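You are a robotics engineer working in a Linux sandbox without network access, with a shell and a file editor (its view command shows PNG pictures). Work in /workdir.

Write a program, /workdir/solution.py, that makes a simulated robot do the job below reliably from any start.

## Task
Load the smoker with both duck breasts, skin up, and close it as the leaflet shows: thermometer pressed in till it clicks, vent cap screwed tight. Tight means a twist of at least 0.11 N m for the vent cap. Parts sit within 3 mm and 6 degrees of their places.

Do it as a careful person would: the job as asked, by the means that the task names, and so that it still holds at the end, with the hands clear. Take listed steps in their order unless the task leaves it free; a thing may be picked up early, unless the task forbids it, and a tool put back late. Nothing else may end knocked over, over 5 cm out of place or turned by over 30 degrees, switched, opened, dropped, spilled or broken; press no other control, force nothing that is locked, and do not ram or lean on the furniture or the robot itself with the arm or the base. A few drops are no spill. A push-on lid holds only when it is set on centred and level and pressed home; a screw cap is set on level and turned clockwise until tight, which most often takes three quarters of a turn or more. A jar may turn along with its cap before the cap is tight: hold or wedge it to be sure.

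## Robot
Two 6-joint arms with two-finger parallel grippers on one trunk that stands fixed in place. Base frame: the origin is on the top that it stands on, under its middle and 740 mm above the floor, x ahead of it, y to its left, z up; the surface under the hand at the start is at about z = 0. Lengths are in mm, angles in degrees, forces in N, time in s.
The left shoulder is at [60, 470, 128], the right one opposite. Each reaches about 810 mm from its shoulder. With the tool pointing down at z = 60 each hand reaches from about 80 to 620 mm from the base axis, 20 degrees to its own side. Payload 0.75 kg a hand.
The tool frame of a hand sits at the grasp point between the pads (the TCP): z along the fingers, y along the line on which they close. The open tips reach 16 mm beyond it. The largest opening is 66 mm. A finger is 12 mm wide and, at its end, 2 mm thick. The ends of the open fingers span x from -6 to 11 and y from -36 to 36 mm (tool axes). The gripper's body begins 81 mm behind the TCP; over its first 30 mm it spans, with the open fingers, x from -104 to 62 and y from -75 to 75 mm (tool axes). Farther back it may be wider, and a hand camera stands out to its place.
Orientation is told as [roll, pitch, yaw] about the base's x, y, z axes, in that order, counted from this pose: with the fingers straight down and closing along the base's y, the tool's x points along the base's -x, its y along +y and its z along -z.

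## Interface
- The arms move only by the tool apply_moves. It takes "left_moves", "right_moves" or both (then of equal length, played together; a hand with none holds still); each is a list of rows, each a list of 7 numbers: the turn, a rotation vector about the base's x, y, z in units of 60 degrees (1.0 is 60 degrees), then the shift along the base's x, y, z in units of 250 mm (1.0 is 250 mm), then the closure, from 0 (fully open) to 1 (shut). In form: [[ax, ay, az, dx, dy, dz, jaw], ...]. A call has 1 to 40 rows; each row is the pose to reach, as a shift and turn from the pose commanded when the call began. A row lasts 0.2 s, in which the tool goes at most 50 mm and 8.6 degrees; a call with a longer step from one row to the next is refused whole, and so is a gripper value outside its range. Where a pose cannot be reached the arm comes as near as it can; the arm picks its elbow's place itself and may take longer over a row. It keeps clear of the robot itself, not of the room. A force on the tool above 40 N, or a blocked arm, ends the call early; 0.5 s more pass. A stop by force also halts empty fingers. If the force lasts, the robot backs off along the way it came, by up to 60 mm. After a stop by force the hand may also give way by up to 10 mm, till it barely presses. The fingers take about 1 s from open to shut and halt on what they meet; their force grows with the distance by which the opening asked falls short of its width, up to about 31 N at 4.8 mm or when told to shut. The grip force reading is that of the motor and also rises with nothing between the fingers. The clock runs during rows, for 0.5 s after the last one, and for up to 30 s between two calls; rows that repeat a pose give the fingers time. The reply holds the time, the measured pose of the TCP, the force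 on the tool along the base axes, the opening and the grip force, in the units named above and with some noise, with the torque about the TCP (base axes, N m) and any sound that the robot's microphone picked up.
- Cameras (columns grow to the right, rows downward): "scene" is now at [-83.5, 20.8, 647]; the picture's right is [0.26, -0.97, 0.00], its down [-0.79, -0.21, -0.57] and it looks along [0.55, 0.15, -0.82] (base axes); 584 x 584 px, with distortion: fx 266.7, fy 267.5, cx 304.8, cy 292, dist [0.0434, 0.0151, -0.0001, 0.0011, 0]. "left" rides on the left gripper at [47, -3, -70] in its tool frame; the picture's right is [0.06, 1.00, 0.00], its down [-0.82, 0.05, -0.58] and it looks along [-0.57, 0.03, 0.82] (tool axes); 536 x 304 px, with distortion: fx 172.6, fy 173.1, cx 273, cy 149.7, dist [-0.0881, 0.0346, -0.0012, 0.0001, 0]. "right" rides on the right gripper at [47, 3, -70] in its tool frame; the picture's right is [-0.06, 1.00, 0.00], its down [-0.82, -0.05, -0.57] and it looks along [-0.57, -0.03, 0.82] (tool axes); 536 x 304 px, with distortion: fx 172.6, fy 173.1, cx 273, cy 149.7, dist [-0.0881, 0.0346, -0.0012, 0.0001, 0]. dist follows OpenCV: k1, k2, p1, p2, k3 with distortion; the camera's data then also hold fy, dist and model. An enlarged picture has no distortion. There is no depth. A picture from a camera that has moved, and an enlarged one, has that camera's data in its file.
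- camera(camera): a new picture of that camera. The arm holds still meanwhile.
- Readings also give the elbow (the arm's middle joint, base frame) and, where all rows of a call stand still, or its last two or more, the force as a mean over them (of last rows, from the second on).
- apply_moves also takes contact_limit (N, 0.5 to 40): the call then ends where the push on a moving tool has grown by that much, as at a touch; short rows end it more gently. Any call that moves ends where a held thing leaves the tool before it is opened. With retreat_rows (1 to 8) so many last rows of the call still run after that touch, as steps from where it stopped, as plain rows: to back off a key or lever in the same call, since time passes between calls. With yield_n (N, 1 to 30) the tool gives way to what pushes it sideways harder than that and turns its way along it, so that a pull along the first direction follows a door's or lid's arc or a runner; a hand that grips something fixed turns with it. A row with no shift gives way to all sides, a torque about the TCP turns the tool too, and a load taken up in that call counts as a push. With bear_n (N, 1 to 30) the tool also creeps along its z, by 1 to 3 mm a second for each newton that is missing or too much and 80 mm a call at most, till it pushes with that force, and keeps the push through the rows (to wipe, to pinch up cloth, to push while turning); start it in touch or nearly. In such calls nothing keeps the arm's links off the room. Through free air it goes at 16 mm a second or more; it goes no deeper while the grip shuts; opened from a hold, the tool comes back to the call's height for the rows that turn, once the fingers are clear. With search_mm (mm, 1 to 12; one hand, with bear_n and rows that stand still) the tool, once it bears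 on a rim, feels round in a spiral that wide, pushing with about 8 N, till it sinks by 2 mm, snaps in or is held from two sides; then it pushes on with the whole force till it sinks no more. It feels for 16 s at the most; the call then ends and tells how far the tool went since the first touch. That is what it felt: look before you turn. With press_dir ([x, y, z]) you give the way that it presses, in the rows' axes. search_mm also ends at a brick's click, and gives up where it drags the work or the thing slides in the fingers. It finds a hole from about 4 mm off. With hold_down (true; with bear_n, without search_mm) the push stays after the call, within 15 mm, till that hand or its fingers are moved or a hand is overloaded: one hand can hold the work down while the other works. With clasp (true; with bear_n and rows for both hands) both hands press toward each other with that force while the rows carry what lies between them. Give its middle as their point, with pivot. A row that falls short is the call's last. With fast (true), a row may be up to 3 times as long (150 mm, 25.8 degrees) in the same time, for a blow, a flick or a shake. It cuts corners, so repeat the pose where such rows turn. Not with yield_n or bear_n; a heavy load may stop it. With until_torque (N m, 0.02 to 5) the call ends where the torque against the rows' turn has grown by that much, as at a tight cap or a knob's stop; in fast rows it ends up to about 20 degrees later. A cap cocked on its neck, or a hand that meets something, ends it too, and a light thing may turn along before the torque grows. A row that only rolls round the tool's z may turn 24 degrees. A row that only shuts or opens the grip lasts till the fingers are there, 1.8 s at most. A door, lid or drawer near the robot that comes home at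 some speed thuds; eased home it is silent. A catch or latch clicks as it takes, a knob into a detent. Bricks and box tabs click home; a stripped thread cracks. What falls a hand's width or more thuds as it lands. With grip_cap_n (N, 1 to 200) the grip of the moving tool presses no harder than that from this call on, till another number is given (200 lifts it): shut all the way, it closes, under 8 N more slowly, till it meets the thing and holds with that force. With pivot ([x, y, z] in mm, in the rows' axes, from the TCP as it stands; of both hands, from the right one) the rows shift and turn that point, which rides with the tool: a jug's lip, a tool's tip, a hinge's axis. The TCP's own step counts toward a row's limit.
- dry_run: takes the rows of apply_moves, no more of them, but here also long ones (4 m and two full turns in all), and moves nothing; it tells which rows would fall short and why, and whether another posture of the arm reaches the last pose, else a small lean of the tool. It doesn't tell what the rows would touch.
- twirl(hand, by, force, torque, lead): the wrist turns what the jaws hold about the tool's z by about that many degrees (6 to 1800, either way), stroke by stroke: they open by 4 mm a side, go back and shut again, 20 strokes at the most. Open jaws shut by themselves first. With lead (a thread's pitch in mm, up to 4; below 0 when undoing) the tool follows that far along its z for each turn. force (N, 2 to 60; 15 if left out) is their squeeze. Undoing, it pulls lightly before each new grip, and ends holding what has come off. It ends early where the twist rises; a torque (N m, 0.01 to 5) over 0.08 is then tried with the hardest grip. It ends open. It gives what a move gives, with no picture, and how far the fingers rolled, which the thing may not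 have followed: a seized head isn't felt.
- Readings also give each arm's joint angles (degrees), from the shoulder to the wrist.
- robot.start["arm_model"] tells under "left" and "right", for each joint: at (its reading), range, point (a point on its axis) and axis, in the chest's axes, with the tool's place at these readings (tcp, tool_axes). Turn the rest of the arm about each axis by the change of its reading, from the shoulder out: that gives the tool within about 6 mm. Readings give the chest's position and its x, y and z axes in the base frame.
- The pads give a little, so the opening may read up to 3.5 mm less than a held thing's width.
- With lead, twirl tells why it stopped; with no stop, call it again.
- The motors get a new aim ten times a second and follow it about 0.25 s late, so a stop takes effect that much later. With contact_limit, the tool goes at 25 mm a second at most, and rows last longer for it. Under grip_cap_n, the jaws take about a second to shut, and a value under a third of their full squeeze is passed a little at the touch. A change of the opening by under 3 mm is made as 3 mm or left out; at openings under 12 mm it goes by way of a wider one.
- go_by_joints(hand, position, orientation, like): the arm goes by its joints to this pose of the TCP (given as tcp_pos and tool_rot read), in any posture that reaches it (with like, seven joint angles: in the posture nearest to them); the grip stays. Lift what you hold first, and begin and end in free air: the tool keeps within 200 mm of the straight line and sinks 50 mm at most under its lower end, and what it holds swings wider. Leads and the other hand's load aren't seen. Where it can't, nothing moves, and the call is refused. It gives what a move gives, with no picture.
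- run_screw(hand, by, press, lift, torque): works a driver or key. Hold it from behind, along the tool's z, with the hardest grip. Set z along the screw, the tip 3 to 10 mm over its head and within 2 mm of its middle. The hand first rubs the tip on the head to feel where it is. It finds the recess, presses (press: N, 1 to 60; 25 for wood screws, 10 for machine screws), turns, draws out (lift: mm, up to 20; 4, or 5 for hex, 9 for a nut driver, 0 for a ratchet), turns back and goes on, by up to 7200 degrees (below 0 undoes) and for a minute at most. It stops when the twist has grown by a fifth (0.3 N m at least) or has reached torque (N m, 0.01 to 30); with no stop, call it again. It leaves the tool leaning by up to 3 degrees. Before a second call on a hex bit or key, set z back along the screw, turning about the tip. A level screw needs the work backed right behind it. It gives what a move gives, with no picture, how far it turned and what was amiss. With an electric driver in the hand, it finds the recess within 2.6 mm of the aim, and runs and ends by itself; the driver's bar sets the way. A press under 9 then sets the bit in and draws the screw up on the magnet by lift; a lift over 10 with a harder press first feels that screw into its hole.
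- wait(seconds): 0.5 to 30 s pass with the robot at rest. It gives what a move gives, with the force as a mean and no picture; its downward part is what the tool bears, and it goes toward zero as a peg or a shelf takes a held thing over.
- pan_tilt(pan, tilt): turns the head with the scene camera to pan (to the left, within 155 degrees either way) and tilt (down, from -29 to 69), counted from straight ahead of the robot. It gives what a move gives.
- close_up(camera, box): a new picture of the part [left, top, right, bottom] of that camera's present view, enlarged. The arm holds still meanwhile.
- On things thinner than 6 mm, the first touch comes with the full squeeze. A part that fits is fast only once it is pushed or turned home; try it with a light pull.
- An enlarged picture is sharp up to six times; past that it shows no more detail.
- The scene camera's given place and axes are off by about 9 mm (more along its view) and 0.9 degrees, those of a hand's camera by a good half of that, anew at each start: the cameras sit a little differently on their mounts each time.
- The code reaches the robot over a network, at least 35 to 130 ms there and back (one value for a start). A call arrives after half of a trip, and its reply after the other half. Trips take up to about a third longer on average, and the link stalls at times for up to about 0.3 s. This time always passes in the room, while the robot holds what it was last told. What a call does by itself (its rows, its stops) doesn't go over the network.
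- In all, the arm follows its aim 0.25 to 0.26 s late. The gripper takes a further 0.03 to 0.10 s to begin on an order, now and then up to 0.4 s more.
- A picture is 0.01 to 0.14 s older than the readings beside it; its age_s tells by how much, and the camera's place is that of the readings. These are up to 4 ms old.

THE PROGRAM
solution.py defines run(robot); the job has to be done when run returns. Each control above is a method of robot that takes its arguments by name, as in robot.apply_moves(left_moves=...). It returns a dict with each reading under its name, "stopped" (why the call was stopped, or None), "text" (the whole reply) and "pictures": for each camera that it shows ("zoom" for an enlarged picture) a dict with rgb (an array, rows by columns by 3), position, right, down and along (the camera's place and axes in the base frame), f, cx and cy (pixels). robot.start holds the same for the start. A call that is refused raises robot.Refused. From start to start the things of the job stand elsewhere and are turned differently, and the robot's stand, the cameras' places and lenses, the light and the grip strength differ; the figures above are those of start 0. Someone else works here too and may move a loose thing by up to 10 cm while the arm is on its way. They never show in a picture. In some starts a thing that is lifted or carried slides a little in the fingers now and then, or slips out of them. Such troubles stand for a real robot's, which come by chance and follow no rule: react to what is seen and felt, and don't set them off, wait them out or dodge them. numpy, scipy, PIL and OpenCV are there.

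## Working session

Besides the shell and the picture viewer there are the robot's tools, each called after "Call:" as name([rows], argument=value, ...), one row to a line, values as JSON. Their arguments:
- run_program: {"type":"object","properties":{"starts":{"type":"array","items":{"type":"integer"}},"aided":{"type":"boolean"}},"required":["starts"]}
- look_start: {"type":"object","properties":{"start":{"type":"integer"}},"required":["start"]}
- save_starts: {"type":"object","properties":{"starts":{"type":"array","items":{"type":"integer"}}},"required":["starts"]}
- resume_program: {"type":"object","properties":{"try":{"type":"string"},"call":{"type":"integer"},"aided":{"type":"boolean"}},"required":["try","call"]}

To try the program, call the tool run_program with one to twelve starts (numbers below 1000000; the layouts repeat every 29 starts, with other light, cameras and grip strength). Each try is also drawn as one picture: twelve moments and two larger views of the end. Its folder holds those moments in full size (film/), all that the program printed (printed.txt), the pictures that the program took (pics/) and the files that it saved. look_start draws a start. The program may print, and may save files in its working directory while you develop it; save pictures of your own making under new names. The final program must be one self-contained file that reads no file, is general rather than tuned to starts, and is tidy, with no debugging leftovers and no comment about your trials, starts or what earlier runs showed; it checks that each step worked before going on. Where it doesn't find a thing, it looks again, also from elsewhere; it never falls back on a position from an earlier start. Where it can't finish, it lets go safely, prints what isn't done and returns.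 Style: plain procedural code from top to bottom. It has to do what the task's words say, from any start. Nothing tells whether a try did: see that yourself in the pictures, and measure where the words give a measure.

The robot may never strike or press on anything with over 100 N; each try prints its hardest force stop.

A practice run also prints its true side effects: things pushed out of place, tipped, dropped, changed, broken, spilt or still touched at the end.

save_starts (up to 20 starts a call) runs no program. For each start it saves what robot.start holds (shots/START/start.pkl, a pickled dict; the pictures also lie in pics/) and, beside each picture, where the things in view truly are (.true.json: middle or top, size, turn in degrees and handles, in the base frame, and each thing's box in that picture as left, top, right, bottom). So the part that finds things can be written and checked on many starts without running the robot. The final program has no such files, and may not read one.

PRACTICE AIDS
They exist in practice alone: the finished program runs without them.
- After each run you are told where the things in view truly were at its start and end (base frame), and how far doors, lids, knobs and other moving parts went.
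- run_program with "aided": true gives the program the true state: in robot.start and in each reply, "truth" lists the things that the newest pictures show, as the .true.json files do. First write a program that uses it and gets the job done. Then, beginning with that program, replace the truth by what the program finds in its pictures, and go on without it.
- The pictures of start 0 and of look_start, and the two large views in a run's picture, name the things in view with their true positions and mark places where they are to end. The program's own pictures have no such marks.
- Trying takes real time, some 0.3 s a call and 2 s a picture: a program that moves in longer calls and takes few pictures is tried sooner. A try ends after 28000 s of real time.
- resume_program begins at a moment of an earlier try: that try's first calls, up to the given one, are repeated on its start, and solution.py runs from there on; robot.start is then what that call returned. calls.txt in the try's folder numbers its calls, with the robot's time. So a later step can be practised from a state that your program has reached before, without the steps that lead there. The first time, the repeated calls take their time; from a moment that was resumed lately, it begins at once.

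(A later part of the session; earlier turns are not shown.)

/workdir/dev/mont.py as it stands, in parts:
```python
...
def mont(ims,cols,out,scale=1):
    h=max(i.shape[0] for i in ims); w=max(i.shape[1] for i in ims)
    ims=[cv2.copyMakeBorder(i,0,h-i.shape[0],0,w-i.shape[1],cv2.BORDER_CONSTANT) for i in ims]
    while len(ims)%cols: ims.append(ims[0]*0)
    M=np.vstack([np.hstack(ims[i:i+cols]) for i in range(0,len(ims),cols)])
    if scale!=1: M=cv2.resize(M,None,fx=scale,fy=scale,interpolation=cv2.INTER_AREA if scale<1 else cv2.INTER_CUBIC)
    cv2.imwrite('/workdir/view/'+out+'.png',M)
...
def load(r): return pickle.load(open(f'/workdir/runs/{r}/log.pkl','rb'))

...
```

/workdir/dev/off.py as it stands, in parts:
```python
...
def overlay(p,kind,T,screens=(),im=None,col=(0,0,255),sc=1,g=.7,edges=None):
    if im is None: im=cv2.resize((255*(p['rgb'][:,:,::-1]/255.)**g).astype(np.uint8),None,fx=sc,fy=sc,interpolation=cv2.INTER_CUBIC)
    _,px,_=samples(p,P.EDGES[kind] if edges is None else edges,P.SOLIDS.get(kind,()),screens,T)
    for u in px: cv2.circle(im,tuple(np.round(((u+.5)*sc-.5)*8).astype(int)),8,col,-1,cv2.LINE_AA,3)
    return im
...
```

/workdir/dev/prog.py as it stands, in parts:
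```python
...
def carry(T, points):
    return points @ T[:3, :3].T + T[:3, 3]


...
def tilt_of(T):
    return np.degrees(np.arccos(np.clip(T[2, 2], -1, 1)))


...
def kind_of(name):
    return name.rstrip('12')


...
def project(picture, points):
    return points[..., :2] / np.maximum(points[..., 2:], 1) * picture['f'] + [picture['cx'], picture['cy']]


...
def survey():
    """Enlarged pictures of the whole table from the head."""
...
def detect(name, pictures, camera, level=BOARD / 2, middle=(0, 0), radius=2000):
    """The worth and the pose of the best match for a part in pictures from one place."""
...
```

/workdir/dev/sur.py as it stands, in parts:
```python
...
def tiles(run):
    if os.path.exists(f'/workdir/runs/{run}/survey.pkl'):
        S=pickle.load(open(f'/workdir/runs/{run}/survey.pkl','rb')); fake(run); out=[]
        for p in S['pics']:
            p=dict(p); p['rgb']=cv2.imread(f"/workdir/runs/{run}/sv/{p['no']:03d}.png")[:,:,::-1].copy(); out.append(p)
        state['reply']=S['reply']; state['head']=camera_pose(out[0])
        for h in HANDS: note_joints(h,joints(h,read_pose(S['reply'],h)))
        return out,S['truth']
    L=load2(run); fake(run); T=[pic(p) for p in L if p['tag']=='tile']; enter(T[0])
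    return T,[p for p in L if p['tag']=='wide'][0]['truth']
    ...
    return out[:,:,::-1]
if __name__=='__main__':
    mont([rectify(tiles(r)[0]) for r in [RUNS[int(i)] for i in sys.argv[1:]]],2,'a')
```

Call:
run_program(starts=[155,159,170,162,172,164,145,147,152,171,165,166], aided=true)

```text
start 155: the program ran to its end; ended at 34 s after 52 calls; force stops 0; side effects: none; picture: runs/023_start155/film.png
truly, at the start (base frame, mm): smoker pan middle [315.0, -21.0, 47.0], turned 168.0 degrees; steel cup middle [253.0, 178.0, 13.0], turned -173.0 degrees; oak chip puck middle [423.0, 189.0, 15.0], turned 125.0 degrees; drip tray middle [293.0, 410.0, 20.0], turned -90.0 degrees; wire rack middle [458.0, 411.0, 37.0], turned -90.0 degrees; duck breast middle [268.0, -267.0, 22.0], turned -82.0 degrees; duck breast middle [272.0, -357.0, 22.0], turned -90.0 degrees; smoker lid middle [432.0, -283.0, 29.0], turned -87.0 degrees; dial thermometer middle [259.0, -433.0, 35.0], turned -87.0 degrees; vent cap middle [271.0, -204.0, 18.0], turned 104.0 degrees; duck board middle [363.0, -307.0, 22.0], turned -87.0 degrees; smoker leaflet middle [643.0, 20.0, 133.0], turned -90.0 degrees; rack board middle [371.0, 366.0, 5.0], turned -90.0 degrees
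truly, at the end (base frame, mm): smoker pan middle [315.0, -21.0, 47.0], turned 168.0 degrees; steel cup middle [253.0, 178.0, 13.0], turned -173.0 degrees; oak chip puck middle [423.0, 189.0, 15.0], turned 125.0 degrees; drip tray middle [293.0, 410.0, 20.0], turned -90.0 degrees; wire rack middle [458.0, 411.0, 37.0], turned -90.0 degrees; duck breast middle [268.0, -267.0, 22.0], turned -82.0 degrees; duck breast middle [272.0, -357.0, 22.0], turned -90.0 degrees; smoker lid middle [432.0, -283.0, 29.0], turned -87.0 degrees; dial thermometer middle [259.0, -433.0, 35.0], turned -87.0 degrees; vent cap middle [271.0, -204.0, 18.0], turned 104.0 degrees; blue tea towel middle [324.0, -589.0, 27.0], its own corners [[218.0, -520.0, 1.0], [353.0, -593.0, 1.0], [464.0, -575.0, 4.0], [229.0, -560.0, 38.0]], 15% lying open; rack board middle [371.0, 366.0, 5.0], turned -90.0 degrees; duck board middle [363.0, -307.0, 22.0], turned -87.0 degrees

start 159: the program ran to its end; ended at 37 s after 52 calls; force stops 0; side effects: none; picture: runs/023_start159/film.png
truly, at the start (base frame, mm): smoker pan middle [353.0, 0.0, 47.0], turned 25.0 degrees; steel cup middle [218.0, 225.0, 17.0], turned -167.0 degrees; oak chip puck middle [348.0, 196.0, 16.0], turned -125.0 degrees; drip tray middle [288.0, 414.0, 20.0], turned -90.0 degrees; wire rack middle [453.0, 415.0, 37.0], turned -90.0 degrees; duck breast middle [266.0, -215.0, 22.0], turned 122.0 degrees; duck breast middle [280.0, -355.0, 22.0], turned -93.0 degrees; smoker lid middle [443.0, -290.0, 29.0], turned -90.0 degrees; dial thermometer middle [280.0, -434.0, 34.0], turned -152.0 degrees; vent cap middle [86.0, -263.0, 9.0], turned -15.0 degrees; duck board middle [373.0, -310.0,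 22.0], turned -90.0 degrees; smoker leaflet middle [644.0, 31.0, 133.0], turned -90.0 degrees; rack board middle [366.0, 370.0, 5.0], turned -90.0 degrees
truly, at the end (base frame, mm): smoker pan middle [353.0, 0.0, 47.0], turned 25.0 degrees; steel cup middle [218.0, 225.0, 17.0], turned -167.0 degrees; oak chip puck middle [348.0, 196.0, 16.0], turned -125.0 degrees; drip tray middle [288.0, 414.0, 20.0], turned -90.0 degrees; wire rack middle [453.0, 415.0, 37.0], turned -90.0 degrees; duck breast middle [266.0, -215.0, 22.0], turned 122.0 degrees; duck breast middle [280.0, -355.0, 22.0], turned -93.0 degrees; smoker lid middle [443.0, -290.0, 29.0], turned -90.0 degrees; dial thermometer middle [280.0, -434.0, 34.0], turned -152.0 degrees; vent cap middle [86.0, -263.0, 9.0], turned -15.0 degrees; blue tea towel middle [324.0, -589.0, 27.0], its own corners [[218.0, -520.0, 1.0], [353.0, -593.0, 1.0], [464.0, -575.0, 4.0], [229.0, -560.0, 38.0]], 15% lying open; rack board middle [366.0, 370.0, 5.0], turned -90.0 degrees; duck board middle [373.0, -310.0, 22.0], turned -90.0 degrees

start 170: the program ran to its end; ended at 35 s after 52 calls; force stops 0; side effects: none; picture: runs/023_start170/film.png
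truly, at the start (base frame, mm): smoker pan middle [326.0, 85.0, 47.0], turned -175.0 degrees; steel cup middle [291.0, 298.0, 14.0], turned -154.0 degrees; oak chip puck middle [394.0, 300.0, 17.0], turned -165.0 degrees; drip tray middle [294.0, 518.0, 20.0], turned -91.0 degrees; wire rack middle [459.0, 514.0, 37.0], turned -91.0 degrees; duck breast middle [125.0, -157.0, 13.0], turned 158.0 degrees; duck breast middle [280.0, -255.0, 22.0], turned -93.0 degrees; smoker lid middle [509.0, -257.0, 27.0], turned 103.0 degrees; dial thermometer middle [275.0, -342.0, 35.0], turned -100.0 degrees; vent cap middle [127.0, -285.0, 9.0], turned -170.0 degrees; duck board middle [373.0, -210.0, 22.0], turned -90.0 degrees; rack board middle [371.0, 471.0, 5.0], turned -91.0 degrees; smoker leaflet middle [643.0, 120.0, 133.0], turned -90.0 degrees; blue tea towel middle [324.0, -489.0, 27.0], its own corners [[218.0, -419.0, 1.0], [353.0, -493.0, 1.0], [464.0, -475.0, 4.0], [230.0, -460.0, 38.0]], 15% lying open
truly, at the end (base frame, mm): smoker pan middle [326.0, 85.0, 47.0], turned -175.0 degrees; steel cup middle [291.0, 298.0, 14.0], turned -154.0 degrees; oak chip puck middle [394.0, 300.0, 17.0], turned -165.0 degrees; drip tray middle [294.0, 518.0, 20.0], turned -91.0 degrees; wire rack middle [459.0, 514.0, 37.0], turned -91.0 degrees; duck breast middle [125.0, -157.0, 13.0], turned 158.0 degrees; duck breast middle [280.0, -255.0, 22.0], turned -93.0 degrees; smoker lid middle [509.0, -257.0, 27.0], turned 103.0 degrees; dial thermometer middle [275.0, -342.0, 35.0], turned -100.0 degrees; vent cap middle [127.0, -285.0, 9.0], turned -170.0 degrees; blue tea towel middle [324.0, -489.0, 27.0], its own corners [[218.0, -419.0, 1.0], [353.0, -493.0, 1.0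], [464.0, -475.0, 4.0], [230.0, -460.0, 38.0]], 15% lying open; rack board middle [371.0, 471.0, 5.0], turned -91.0 degrees; duck board middle [373.0, -210.0, 22.0], turned -90.0 degrees

start 162: the program ran to its end; ended at 38 s after 52 calls; force stops 0; side effects: none; picture: runs/023_start162/film.png
truly, at the start (base frame, mm): smoker pan middle [372.0, 65.0, 47.0], turned -15.0 degrees; steel cup middle [263.0, 235.0, 17.0], turned -90.0 degrees; oak chip puck middle [341.0, 224.0, 19.0], turned -164.0 degrees; drip tray middle [295.0, 410.0, 20.0], turned -90.0 degrees; wire rack middle [460.0, 410.0, 37.0], turned -90.0 degrees; duck breast middle [280.0, -265.0, 22.0], turned -85.0 degrees; duck breast middle [280.0, -355.0, 22.0], turned -93.0 degrees; smoker lid middle [523.0, -329.0, 29.0], turned -12.0 degrees; dial thermometer middle [263.0, -430.0, 35.0], turned -90.0 degrees; vent cap middle [219.0, -168.0, 15.0], turned 30.0 degrees; duck board middle [373.0, -310.0, 22.0], turned -90.0 degrees; rack board middle [373.0, 365.0, 5.0], turned -90.0 degrees; smoker leaflet middle [643.0, 20.0, 133.0], turned -90.0 degrees
truly, at the end (base frame, mm): smoker pan middle [372.0, 65.0, 47.0], turned -15.0 degrees; steel cup middle [263.0, 235.0, 17.0], turned -90.0 degrees; oak chip puck middle [341.0, 224.0, 19.0], turned -164.0 degrees; drip tray middle [295.0, 410.0, 20.0], turned -90.0 degrees; wire rack middle [460.0, 410.0, 37.0], turned -90.0 degrees; duck breast middle [280.0, -265.0, 22.0], turned -85.0 degrees; duck breast middle [280.0, -355.0, 22.0], turned -93.0 degrees; smoker lid middle [523.0, -329.0, 29.0], turned -12.0 degrees; dial thermometer middle [263.0, -430.0, 35.0], turned -90.0 degrees; vent cap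 middle [219.0, -168.0, 15.0], turned 30.0 degrees; blue tea towel middle [324.0, -589.0, 27.0], its own corners [[218.0, -520.0, 1.0], [353.0, -593.0, 1.0], [464.0, -575.0, 4.0], [229.0, -560.0, 38.0]], 15% lying open; rack board middle [373.0, 365.0, 5.0], turned -90.0 degrees; duck board middle [373.0, -310.0, 22.0], turned -90.0 degrees

start 172: the program ran to its end; ended at 38 s after 52 calls; force stops 0; side effects: none; picture: runs/023_start172/film.png
truly, at the start (base frame, mm): smoker pan middle [314.0, 27.0, 47.0], turned -88.0 degrees; steel cup middle [263.0, 235.0, 17.0], turned -90.0 degrees; oak chip puck middle [436.0, 214.0, 19.0], turned -177.0 degrees; drip tray middle [254.0, 428.0, 20.0], turned -100.0 degrees; wire rack middle [460.0, 410.0, 37.0], turned -90.0 degrees; duck breast middle [224.0, -260.0, 22.0], turned -108.0 degrees; duck breast middle [280.0, -355.0, 22.0], turned -93.0 degrees; smoker lid middle [443.0, -290.0, 29.0], turned -90.0 degrees; dial thermometer middle [263.0, -430.0, 35.0], turned -90.0 degrees; vent cap middle [257.0, -154.0, 15.0], turned 28.0 degrees; rack board middle [373.0, 365.0, 5.0], turned -90.0 degrees; duck board middle [373.0, -310.0, 22.0], turned -90.0 degrees; smoker leaflet middle [641.0, -27.0, 133.0], turned -90.0 degrees
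truly, at the end (base frame, mm): smoker pan middle [314.0, 27.0, 47.0], turned -88.0 degrees; steel cup middle [263.0, 235.0, 17.0], turned -90.0 degrees; oak chip puck middle [436.0, 214.0, 19.0], turned -177.0 degrees; drip tray middle [254.0, 428.0, 20.0], turned -100.0 degrees; wire rack middle [460.0, 410.0, 37.0], turned -90.0 degrees; duck breast middle [224.0, -260.0, 22.0], turned -108.0 degrees; duck breast middle [280.0, -355.0, 22.0], turned -93.0 degrees; smoker lid middle [443.0, -290.0, 29.0], turned -90.0 degrees; dial thermometer middle [263.0, -430.0, 35.0], turned -90.0 degrees; vent cap middle [257.0, -154.0, 15.0], turned 28.0 degrees; blue tea towel middle [324.0, -589.0, 27.0], its own corners [[218.0, -519.0, 1.0], [353.0, -593.0, 1.0], [464.0, -575.0, 4.0], [230.0, -560.0, 38.0]], 15% lying open; rack board middle [373.0, 365.0, 5.0], turned -90.0 degrees; duck board middle [373.0, -310.0, 22.0], turned -90.0 degrees

start 164: the program ran to its end; ended at 36 s after 52 calls; force stops 0; side effects: none; picture: runs/023_start164/film.png
truly, at the start (base frame, mm): smoker pan middle [308.0, 20.0, 47.0], turned -90.0 degrees; steel cup middle [219.0, 259.0, 17.0], turned 131.0 degrees; oak chip puck middle [332.0, 210.0, 19.0], turned -97.0 degrees; drip tray middle [285.0, 428.0, 20.0], turned -90.0 degrees; wire rack middle [451.0, 413.0, 37.0], turned -89.0 degrees; duck breast middle [209.0, -202.0, 20.0], turned 7.0 degrees; duck breast middle [280.0, -355.0, 22.0], turned -93.0 degrees; smoker lid middle [490.0, -325.0, 29.0], turned 175.0 degrees; dial thermometer middle [263.0, -430.0, 35.0], turned -90.0 degrees; vent cap middle [282.0, -173.0, 18.0], turned 92.0 degrees; duck board middle [373.0, -310.0, 22.0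], turned -90.0 degrees; smoker leaflet middle [646.0, 37.0, 133.0], turned -89.0 degrees; rack board middle [364.0, 367.0, 5.0], turned -89.0 degrees
truly, at the end (base frame, mm): smoker pan middle [308.0, 20.0, 47.0], turned -90.0 degrees; steel cup middle [219.0, 259.0, 17.0], turned 131.0 degrees; oak chip puck middle [332.0, 210.0, 19.0], turned -97.0 degrees; drip tray middle [285.0, 428.0, 20.0], turned -90.0 degrees; wire rack middle [451.0, 413.0, 37.0], turned -89.0 degrees; duck breast middle [209.0, -202.0, 20.0], turned 7.0 degrees; duck breast middle [280.0, -355.0, 22.0], turned -93.0 degrees; smoker lid middle [490.0, -325.0, 29.0], turned 175.0 degrees; dial thermometer middle [263.0, -430.0, 35.0], turned -90.0 degrees; vent cap middle [282.0, -173.0, 18.0], turned 92.0 degrees; blue tea towel middle [324.0, -589.0, 27.0], its own corners [[218.0, -519.0, 1.0], [353.0, -593.0, 1.0], [464.0, -575.0, 4.0], [230.0, -560.0, 38.0]], 15% lying open; rack board middle [364.0, 367.0, 5.0], turned -89.0 degrees; duck board middle [373.0, -310.0, 22.0], turned -90.0 degrees

start 145: the program ran to its end; ended at 38 s after 56 calls; force stops 0; side effects: none; picture: runs/023_start145/film.png
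truly, at the start (base frame, mm): smoker pan middle [319.0, 218.0, 47.0], turned -89.0 degrees; steel cup middle [227.0, 439.0, 17.0], turned -53.0 degrees; oak chip puck middle [381.0, 404.0, 19.0], turned 178.0 degrees; drip tray middle [239.0, 620.0, 20.0], turned 90.0 degrees; wire rack middle [460.0, 610.0, 37.0], turned -90.0 degrees; duck breast middle [132.0, -14.0, 13.0], turned 147.0 degrees; duck breast middle [280.0, -155.0, 22.0], turned -93.0 degrees; smoker lid middle [443.0, -90.0, 29.0], turned -90.0 degrees; dial thermometer middle [238.0, -226.0, 34.0], turned -90.0 degrees; vent cap middle [314.0, 14.0, 18.0], turned -3.0 degrees; blue tea towel middle [324.0, -389.0, 27.0], its own corners [[218.0, -320.0, 1.0], [353.0, -393.0, 1.0], [464.0, -375.0, 4.0], [229.0, -360.0, 38.0]], 15% lying open; rack board middle [373.0, 565.0, 5.0], turned -90.0 degrees; duck board middle [373.0, -110.0, 22.0], turned -90.0 degrees; smoker leaflet middle [643.0, 220.0, 133.0], turned -90.0 degrees
truly, at the end (base frame, mm): smoker pan middle [319.0, 218.0, 47.0], turned -89.0 degrees; steel cup middle [227.0, 439.0, 17.0], turned -53.0 degrees; oak chip puck middle [381.0, 404.0, 19.0], turned 178.0 degrees; drip tray middle [239.0, 620.0, 20.0], turned 90.0 degrees; wire rack middle [460.0, 610.0, 37.0], turned -90.0 degrees; duck breast middle [132.0, -14.0, 13.0], turned 147.0 degrees; duck breast middle [280.0, -155.0, 22.0], turned -93.0 degrees; smoker lid middle [443.0, -90.0, 29.0], turned -90.0 degrees; dial thermometer middle [238.0, -226.0, 34.0], turned -90.0 degrees; vent cap middle [314.0, 14.0, 18.0], turned -3.0 degrees; blue tea towel middle [324.0, -389.0, 27.0], its own corners [[218.0, -320.0, 1.0], [353.0, -393.0, 1.0], [464.0, -375.0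, 4.0], [229.0, -360.0, 38.0]], 15% lying open; rack board middle [373.0, 565.0, 5.0], turned -90.0 degrees

start 147: the program ran to its end; ended at 36 s after 53 calls; force stops 0; side effects: none; picture: runs/023_start147/film.png
truly, at the start (base frame, mm): smoker pan middle [386.0, 74.0, 47.0], turned -90.0 degrees; steel cup middle [263.0, 285.0, 17.0], turned -90.0 degrees; oak chip puck middle [457.0, 293.0, 19.0], turned -101.0 degrees; drip tray middle [295.0, 460.0, 20.0], turned -90.0 degrees; wire rack middle [460.0, 460.0, 37.0], turned -90.0 degrees; duck breast middle [100.0, -114.0, 13.0], turned 0.0 degrees; duck breast middle [280.0, -305.0, 22.0], turned -93.0 degrees; smoker lid middle [493.0, -291.0, 29.0], turned 13.0 degrees; dial thermometer middle [297.0, -470.0, 27.0], turned -130.0 degrees; vent cap middle [134.0, -333.0, 9.0], turned 116.0 degrees; duck board middle [373.0, -260.0, 22.0], turned -90.0 degrees; rack board middle [373.0, 415.0, 5.0], turned -90.0 degrees; smoker leaflet middle [651.0, 86.0, 133.0], turned -90.0 degrees
truly, at the end (base frame, mm): smoker pan middle [386.0, 74.0, 47.0], turned -90.0 degrees; steel cup middle [263.0, 285.0, 17.0], turned -90.0 degrees; oak chip puck middle [457.0, 293.0, 19.0], turned -101.0 degrees; drip tray middle [295.0, 460.0, 20.0], turned -90.0 degrees; wire rack middle [460.0, 460.0, 37.0], turned -90.0 degrees; duck breast middle [100.0, -114.0, 13.0], turned 0.0 degrees; duck breast middle [280.0, -305.0, 22.0], turned -93.0 degrees; smoker lid middle [493.0, -291.0, 29.0], turned 13.0 degrees; dial thermometer middle [297.0, -470.0, 27.0], turned -130.0 degrees; vent cap middle [134.0, -333.0, 9.0], turned 116.0 degrees; blue tea towel middle [324.0, -539.0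, 26.0], its own corners [[218.0, -469.0, 1.0], [354.0, -543.0, 1.0], [463.0, -525.0, 4.0], [229.0, -509.0, 37.0]], 15% lying open; rack board middle [373.0, 415.0, 5.0], turned -90.0 degrees; duck board middle [373.0, -260.0, 22.0], turned -90.0 degrees

start 152: the program ran to its end; ended at 34 s after 52 calls; force stops 0; side effects: none; picture: runs/023_start152/film.png
truly, at the start (base frame, mm): smoker pan middle [352.0, 121.0, 47.0], turned -156.0 degrees; steel cup middle [227.0, 335.0, 17.0], turned 62.0 degrees; oak chip puck middle [414.0, 305.0, 19.0], turned -158.0 degrees; drip tray middle [295.0, 510.0, 20.0], turned -90.0 degrees; wire rack middle [460.0, 510.0, 37.0], turned -90.0 degrees; duck breast middle [146.0, -105.0, 13.0], turned -169.0 degrees; duck breast middle [133.0, -290.0, 13.0], turned -24.0 degrees; smoker lid middle [523.0, -221.0, 29.0], turned 8.0 degrees; dial thermometer middle [349.0, -216.0, 22.0], turned -44.0 degrees; vent cap middle [325.0, -151.0, 18.0], turned -158.0 degrees; rack board middle [373.0, 465.0, 5.0], turned -90.0 degrees; duck board middle [373.0, -210.0, 22.0], turned -90.0 degrees; smoker leaflet middle [648.0, 131.0, 133.0], turned -90.0 degrees
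truly, at the end (base frame, mm): smoker pan middle [352.0, 121.0, 47.0], turned -156.0 degrees; steel cup middle [227.0, 335.0, 17.0], turned 62.0 degrees; oak chip puck middle [414.0, 305.0, 19.0], turned -158.0 degrees; drip tray middle [295.0, 510.0, 20.0], turned -90.0 degrees; wire rack middle [460.0, 510.0, 37.0], turned -90.0 degrees; duck breast middle [146.0, -105.0, 13.0], turned -169.0 degrees; duck breast middle [133.0, -290.0, 13.0], turned -24.0 degrees; smoker lid middle [523.0, -221.0, 29.0], turned 8.0 degrees; dial thermometer middle [349.0, -216.0, 22.0], turned -44.0 degrees; vent cap middle [325.0, -151.0, 18.0], turned -158.0 degrees; blue tea towel middle [324.0, -489.0, 27.0], its own corners [[218.0, -420.0, 1.0], [353.0, -493.0, 1.0], [464.0, -475.0, 4.0], [229.0, -460.0, 38.0]], 15% lying open; rack board middle [373.0, 465.0, 5.0], turned -90.0 degrees; duck board middle [373.0, -210.0, 22.0], turned -90.0 degrees

start 171: the program ran to its end; ended at 38 s after 52 calls; force stops 0; side effects: none; picture: runs/023_start171/film.png
truly, at the start (base frame, mm): smoker pan middle [371.0, 27.0, 47.0], turned -7.0 degrees; steel cup middle [236.0, 219.0, 17.0], turned 19.0 degrees; oak chip puck middle [397.0, 225.0, 19.0], turned 175.0 degrees; drip tray middle [295.0, 410.0, 20.0], turned -90.0 degrees; wire rack middle [460.0, 410.0, 37.0], turned -90.0 degrees; duck breast middle [280.0, -265.0, 22.0], turned -85.0 degrees; duck breast middle [280.0, -355.0, 22.0], turned -93.0 degrees; smoker lid middle [443.0, -290.0, 29.0], turned -90.0 degrees; dial thermometer middle [292.0, -523.0, 27.0], turned 141.0 degrees; vent cap middle [168.0, -205.0, 9.0], turned 105.0 degrees; duck board middle [373.0, -310.0, 22.0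], turned -90.0 degrees; rack board middle [373.0, 365.0, 5.0], turned -90.0 degrees; smoker leaflet middle [644.0, 57.0, 133.0], turned -90.0 degrees
truly, at the end (base frame, mm): smoker pan middle [371.0, 27.0, 47.0], turned -7.0 degrees; steel cup middle [236.0, 219.0, 17.0], turned 19.0 degrees; oak chip puck middle [397.0, 225.0, 19.0], turned 175.0 degrees; drip tray middle [295.0, 410.0, 20.0], turned -90.0 degrees; wire rack middle [460.0, 410.0, 37.0], turned -90.0 degrees; duck breast middle [280.0, -265.0, 22.0], turned -85.0 degrees; duck breast middle [280.0, -355.0, 22.0], turned -93.0 degrees; smoker lid middle [443.0, -290.0, 29.0], turned -90.0 degrees; dial thermometer middle [292.0, -523.0, 27.0], turned 141.0 degrees; vent cap middle [168.0, -205.0, 9.0], turned 105.0 degrees; blue tea towel middle [324.0, -590.0, 26.0], its own corners [[220.0, -520.0, 1.0], [353.0, -594.0, 1.0], [463.0, -576.0, 4.0], [228.0, -561.0, 37.0]], 15% lying open; rack board middle [373.0, 365.0, 5.0], turned -90.0 degrees; duck board middle [373.0, -310.0, 22.0], turned -90.0 degrees

start 165: the program ran to its end; ended at 35 s after 52 calls; force stops 0; side effects: none; picture: runs/023_start165/film.png
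truly, at the start (base frame, mm): smoker pan middle [343.0, 71.0, 47.0], turned -154.0 degrees; steel cup middle [306.0, 273.0, 17.0], turned -25.0 degrees; oak chip puck middle [430.0, 279.0, 19.0], turned 111.0 degrees; drip tray middle [295.0, 460.0, 20.0], turned -90.0 degrees; wire rack middle [460.0, 460.0, 37.0], turned -90.0 degrees; duck breast middle [282.0, -168.0, 22.0], turned 106.0 degrees; duck breast middle [280.0, -305.0, 22.0], turned -93.0 degrees; smoker lid middle [511.0, -297.0, 29.0], turned 91.0 degrees; dial thermometer middle [363.0, -380.0, 22.0], turned -111.0 degrees; vent cap middle [154.0, -135.0, 9.0], turned 96.0 degrees; duck board middle [373.0, -260.0, 22.0], turned -90.0 degrees; smoker leaflet middle [647.0, 132.0, 133.0], turned -88.0 degrees; rack board middle [373.0, 415.0, 5.0], turned -90.0 degrees
truly, at the end (base frame, mm): smoker pan middle [343.0, 71.0, 47.0], turned -154.0 degrees; steel cup middle [306.0, 273.0, 17.0], turned -25.0 degrees; oak chip puck middle [430.0, 279.0, 19.0], turned 111.0 degrees; drip tray middle [295.0, 460.0, 20.0], turned -90.0 degrees; wire rack middle [460.0, 460.0, 37.0], turned -90.0 degrees; duck breast middle [282.0, -168.0, 22.0], turned 106.0 degrees; duck breast middle [280.0, -305.0, 22.0], turned -93.0 degrees; smoker lid middle [511.0, -297.0, 29.0], turned 91.0 degrees; dial thermometer middle [363.0, -380.0, 22.0], turned -111.0 degrees; vent cap middle [154.0, -135.0, 9.0], turned 96.0 degrees; blue tea towel middle [324.0, -539.0, 27.0], its own corners [[218.0, -469.0, 1.0], [353.0, -543.0, 1.0], [464.0, -525.0, 4.0], [230.0, -510.0, 38.0]], 15% lying open; rack board middle [373.0, 415.0, 5.0], turned -90.0 degrees; duck board middle [373.0, -260.0, 22.0], turned -90.0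 degrees

start 166: the program ran to its end; ended at 39 s after 52 calls; force stops 0; side effects: none; picture: runs/023_start166/film.png
truly, at the start (base frame, mm): smoker pan middle [308.0, 120.0, 47.0], turned -90.0 degrees; steel cup middle [448.0, 320.0, 17.0], turned 14.0 degrees; oak chip puck middle [279.0, 306.0, 19.0], turned 97.0 degrees; drip tray middle [295.0, 510.0, 20.0], turned -90.0 degrees; wire rack middle [460.0, 510.0, 37.0], turned -90.0 degrees; duck breast middle [264.0, -167.0, 22.0], turned -86.0 degrees; duck breast middle [263.0, -257.0, 22.0], turned -94.0 degrees; smoker lid middle [495.0, -243.0, 29.0], turned -22.0 degrees; dial thermometer middle [126.0, -311.0, 25.0], turned 37.0 degrees; vent cap middle [215.0, -69.0, 18.0], turned 23.0 degrees; duck board middle [357.0, -213.0, 22.0], turned -91.0 degrees; rack board middle [373.0, 465.0, 5.0], turned -90.0 degrees; smoker leaflet middle [649.0, 123.0, 133.0], turned -90.0 degrees
truly, at the end (base frame, mm): smoker pan middle [308.0, 120.0, 47.0], turned -90.0 degrees; steel cup middle [448.0, 320.0, 17.0], turned 14.0 degrees; oak chip puck middle [279.0, 306.0, 19.0], turned 97.0 degrees; drip tray middle [295.0, 510.0, 20.0], turned -90.0 degrees; wire rack middle [460.0, 510.0, 37.0], turned -90.0 degrees; duck breast middle [264.0, -167.0, 22.0], turned -86.0 degrees; duck breast middle [263.0, -257.0, 22.0], turned -94.0 degrees; smoker lid middle [495.0, -243.0, 29.0], turned -22.0 degrees; dial thermometer middle [126.0, -311.0, 25.0], turned 37.0 degrees; vent cap middle [215.0, -69.0, 18.0], turned 23.0 degrees; blue tea towel middle [324.0, -489.0, 27.0], its own corners [[218.0, -419.0, 1.0], [353.0, -493.0, 1.0], [464.0, -475.0, 4.0], [230.0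, -460.0, 38.0]], 15% lying open; rack board middle [373.0, 465.0, 5.0], turned -90.0 degrees; duck board middle [357.0, -213.0, 22.0], turned -91.0 degrees
```

```bash
cd /workdir/dev
cat mont.py | head -30; cat > ins.py <<'E'
from off import *
R23=[f'023_start{s}' for s in (155,159,170,162,172,164,145,147,152,171,165,166)]
def load23(run):
    out,tr=pickle.load(open(f'/workdir/runs/{run}/out.pkl','rb')); L=[]
    for p in out:
        p=dict(p); p['rgb']=cv2.imread(f"/workdir/runs/{run}/sv/{p['no']:03d}.png")[:,:,::-1].copy()
        h,w=p['rgb'].shape[:2]; p['mask']=np.unpackbits(p['mask'])[:h*w].reshape(h,w)>0; L.append(p)
    return L,tr
if __name__=='__main__':
    ims=[]
    for a in sys.argv[1:]:
        i,n=a.split(':'); L,tr=load23(R23[int(i)])
        for p in L:
            if p['tag']==n:
                im=p['rgb'][:,:,::-1]; h,w=im.shape[:2]; im=cv2.resize(im[:,(w-h)//2:][:,:h],(300,300),interpolation=cv2.INTER_AREA)
                cv2.putText(im,f"{a} {tr[n]['tilt']}",(2,14),0,.5,(0,255,255),1); ims.append(im)
    mont(ims,6,'a')
E
python ins.py 0:cup 0:puck 1:puck 2:cup 2:puck 3:cap 4:cap 0:cap 1:thermometer 6:thermometer 7:thermometer 9:thermometer
```

```text
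import numpy as np, cv2, pickle
def mont(ims,cols,out,scale=1):
    h=max(i.shape[0] for i in ims); w=max(i.shape[1] for i in ims)
    ims=[cv2.copyMakeBorder(i,0,h-i.shape[0],0,w-i.shape[1],cv2.BORDER_CONSTANT) for i in ims]
    while len(ims)%cols: ims.append(ims[0]*0)
    M=np.vstack([np.hstack(ims[i:i+cols]) for i in range(0,len(ims),cols)])
    if scale!=1: M=cv2.resize(M,None,fx=scale,fy=scale,interpolation=cv2.INTER_AREA if scale<1 else cv2.INTER_CUBIC)
    cv2.imwrite('/workdir/view/'+out+'.png',M)
def lab(p,t=None,g=1):
    im=p['rgb'][:,:,::-1].copy()
    if g!=1: im=(255*(im/255.)**g).astype(np.uint8)
    cv2.putText(im,str(t if t is not None else p.get('tag','')),(4,16),0,0.5,(0,255,255),1); return im
def load(r): return pickle.load(open(f'/workdir/runs/{r}/log.pkl','rb'))

import glob
def load2(r):
    L=load(r); F=sorted(glob.glob(f'/workdir/runs/{r}/pics/*_zoom.png'),key=lambda f:int(f.split('/')[-1].split('_')[0]))
    assert len(F)==len(L),(len(F),len(L))
    for p,f in zip(L,F): p['file']=f
    return L
def pic(p):
    p=dict(p); p['rgb']=cv2.imread(p['file'])[:,:,::-1].copy(); return p
```

View /workdir/view/a.png

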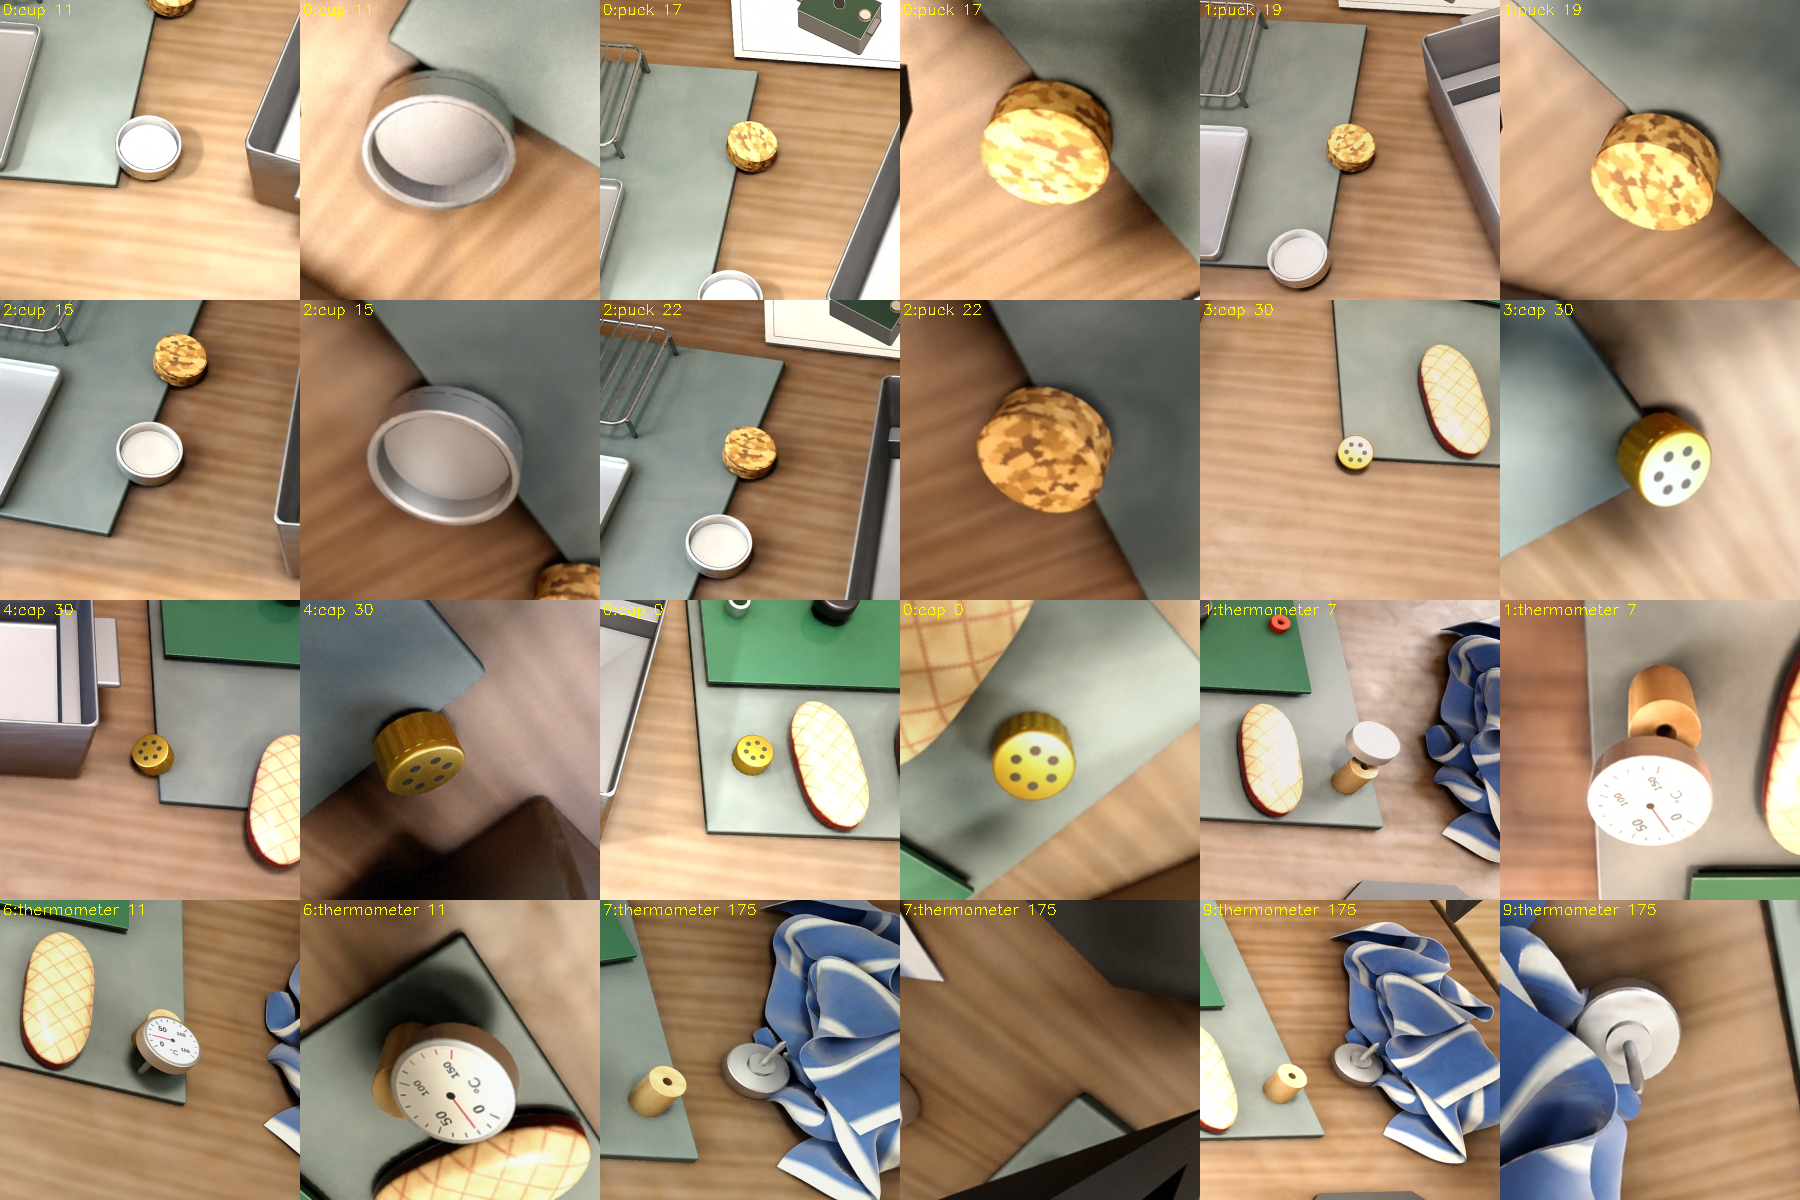

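```bash
cd /workdir/dev; cat > t_ins.py <<'E'
from ins import *
from sur import tiles
ims=[]
for i,run in enumerate(R23):
    L,tr=load23(run); tiles(run); out=f"{int(run.split('start')[1])%29:2d}"
    for p in L:
        n=p['tag']
        if n not in tr or p['cam']=='scene': continue
        state['head']=p['C']; k=kind_of(n); t=tr[n]; t0=time.time()
        c=np.array(t['centre'],float); u=project(p,carry(inv(p['C']),c))
        # coarse point from wide picture
        w=[q for q in L if q['tag']==n+'w'][0]; m=w['mask']; rm=P.robot_mask; P.robot_mask=lambda pic,cam,covers=(): pic['mask']
        R=detect(n,[p],'scene',4.5,c[:2],60); P.robot_mask=rm
        _,T,worth,score=R[0]; cc=carry(T,np.array([0,0,t['size'][2]/2]))
        bad=abs(tilt_of(T)-t['tilt'])>5
        out+=f" | {n[:4]} {worth:.2f} {tilt_of(T):.0f}/{t['tilt']:.0f}{'!!' if bad else ''} {norm(cc-c):.0f}"
        if bad: im=overlay(p,k,inv(p['C'])@T,g=1); cv2.putText(im,f"{i} {n} {tilt_of(T):.0f}/{t['tilt']}",(2,14),0,.5,(0,255,255),1); ims.append(im)
    print(out,flush=True)
if ims: mont(ims,4,'a',.8)
E
time python t_ins.py
```

```text
10 | cup 0.63 10/11 4 | puck 0.53 14/17 4 | cap 0.63 2/0 10 | ther 0.48 4/0 9 | duck 0.65 2/0 9 | duck 0.64 0/0 8
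14 | cup 0.78 3/0 11 | puck 0.47 15/19 8 | cap 0.59 2/0 8 | ther 0.31 4/7 6 | duck 0.66 3/0 6 | duck 0.65 3/0 6
25 | cup 0.57 12/15 5 | puck 0.45 19/22 3 | cap 0.55 4/0 13 | ther 0.59 2/4 9 | duck 0.62 1/0 14 | duck 0.69 5/0 12
17 | cup 0.79 4/0 12 | puck 0.48 6/0!! 12 | cap 0.43 30/30 5 | ther 0.45 1/0 4 | duck 0.66 2/0 6 | duck 0.67 5/0 6
27 | cup 0.80 3/0 9 | puck 0.52 3/0 8 | cap 0.59 33/30 15 | ther 0.61 6/0!! 16 | duck 0.69 7/0!! 19 | duck 0.73 1/0 16
19 | cup 0.77 0/0 4 | puck 0.37 1/0 5 | cap 0.65 2/0 4 | ther 0.47 2/0 4 | duck 0.60 8/18!! 2 | duck 0.68 7/0!! 5
 0 | cup 0.76 2/0 4 | puck 0.53 3/0 5 | cap 0.67 3/0 3 | ther 0.53 13/11 4 | duck 0.62 5/0!! 6 | duck 0.69 1/0 7
numpy/_core/fromnumeric.py:3860: RuntimeWarning: Mean of empty slice.
  return _methods._mean(a, axis=axis, dtype=dtype,
numpy/_core/_methods.py:144: RuntimeWarning: invalid value encountered in divide
  ret = ret.dtype.type(ret / rcount)
Traceback (most recent call last):
  File "/workdir/dev/t_ins.py", line 14, in <module>
    _,T,worth,score=R[0]; cc=carry(T,np.array([0,0,t['size'][2]/2]))
                    ~^^^
IndexError: list index out of range

real	0m34.530s
user	0m32.033s
sys	0m0.530s
```

```bash
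cd /workdir/dev; cat ../runs/023_start147/log.txt; python - <<'E'
from ins import *
L,tr=load23(R23[7])
for p in L:
    if p['cam']!='scene': print(p['tag'],p['cam'],p['C'][:3,3],p['C'][:3,2]*100,p['f'],p['cx'],p['cy'],p['position'])
print(tr['thermometer'])
mont([lab(p) for p in L if p['tag'] in('thermometerw','thermometer','capw')],2,'a')
E
tail -30 ../runs/023_start147/calls.txt | cut -c1-220
```

```text
[5]   jaw l 26 -> 26.0 F0.1 moved -0.4 0.2 -0.2
[7]   jaw l 66 -> 66.0 F0.1 moved -0.0 0.1 0.1
[7] calibrate_fingers ['left'] True
[9]   jaw r 26 -> 26.0 F0.0 moved -0.4 -0.1 -0.3
[11]   jaw r 66 -> 66.0 F0.1 moved -0.3 0.0 -0.1
[11] calibrate_fingers ['right'] True
[11]   see#17 s pan ok q0.82 n313 m2.0 d 17.5 10.8 -6.4 0.1 -0.4 -0.8
[22]   TEXT right hand out of reach, approached as far as the arm can: row 2 (row 2: the arm would meet the robot's body; short by 9.0 mm and 3.0 degrees)
[26]   TEXT right hand out of reach, approached as far as the arm can: row 16 (row 16: the arm would meet the robot's body; short by 10.0 mm and 1.0 degrees)
[27]   TEXT right hand out of reach, approached as far as the arm can: row 1 (row 1: the arm would meet the robot's body; short by 18.0 mm and 7.0 degrees)
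[32]   TEXT right hand out of reach, approached as far as the arm can: row 1 (row 1: the arm would meet the robot's body; short by 43.0 mm and 0.0 degrees)
cupw left [188.2 357.6 178.5] [ 44.7 -35.2 -82.2] 165.7 271.4 150.0 [186.4 350.4 177.4]
cup left [188.2 357.6 178.5] [ 44.7 -35.2 -82.2] 516.9 303.0 171.9 [186.3 350.2 177.3]
puckw left [362.5 341.4 180.7] [ 54.1 -19.9 -81.7] 165.7 271.4 150.0 [363.2 334.3 179.7]
puck left [362.5 341.4 180.7] [ 54.1 -19.9 -81.7] 539.2 309.4 169.5 [363.3 334.2 179.7]
capw right [  90.1 -400.3  170.7] [ 30.9  49.3 -81.4] 165.7 271.4 150.0 [  93.5 -402.6  170.7]
cap right [  90.1 -400.3  170.7] [ 30.9  49.3 -81.4] 460.5 280.8 238.2 [  93.4 -402.5  170.6]
thermometerw right [  90.  -400.3  170.2] [ 30.6  49.3 -81.5] 165.7 271.4 150.0 [  93.3 -402.6  170.3]
thermometer right [  90.  -400.3  170.2] [ 30.6  49.3 -81.5] 351.4 567.8 273.2 [  93.3 -402.7  170.3]
duck1w right [  -2.3 -119.3  150.7] [-43.5  36.8 -82.2] 165.7 271.4 150.0 [   2.1 -117.3  150.7]
duck1 right [  -2.3 -119.3  150.7] [-43.5  36.8 -82.2] 294.3 475.2 268.4 [   2.1 -117.3  150.7]
duck2w right [  -1.9 -118.9  151. ] [-43.7  36.6 -82.2] 165.7 271.4 150.0 [   2.1 -117.1  150.9]
duck2 right [  -1.9 -118.9  151. ] [-43.7  36.6 -82.2] 165.7 271.4 150.0 [   2.1 -117.1  150.9]
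{'name': 'dial thermometer', 'centre': [297.0, -470.0, 27.0], 'size': [44.0, 44.0, 50.0], 'yaw': -130.0, 'tilt': 175, 'foot_top_z': [-1.0, 54.0]}
24 11.9 s close_up
25 12.1 s close_up
26 12.2 s close_up
27 12.3 s close_up
28 12.4 s close_up
29 12.5 s close_up
30 12.6 s close_up
31 15.3 s apply_moves
32 15.3 s close_up
33 15.4 s close_up
34 17.6 s apply_moves
35 17.7 s close_up
36 17.8 s close_up
37 21.0 s apply_moves
38 21.0 s close_up
39 21.1 s close_up
40 22.1 s apply_moves
41 22.2 s close_up
42 22.2 s close_up
43 26.2 s apply_moves
44 26.2 s close_up
45 26.3 s close_up
46 27.1 s apply_moves
47 27.2 s close_up
48 27.3 s close_up
49 30.1 s apply_moves
50 30.9 s go_by_joints
51 31.8 s apply_moves
52 33.1 s apply_moves
53 35.8 s go_by_joints
```

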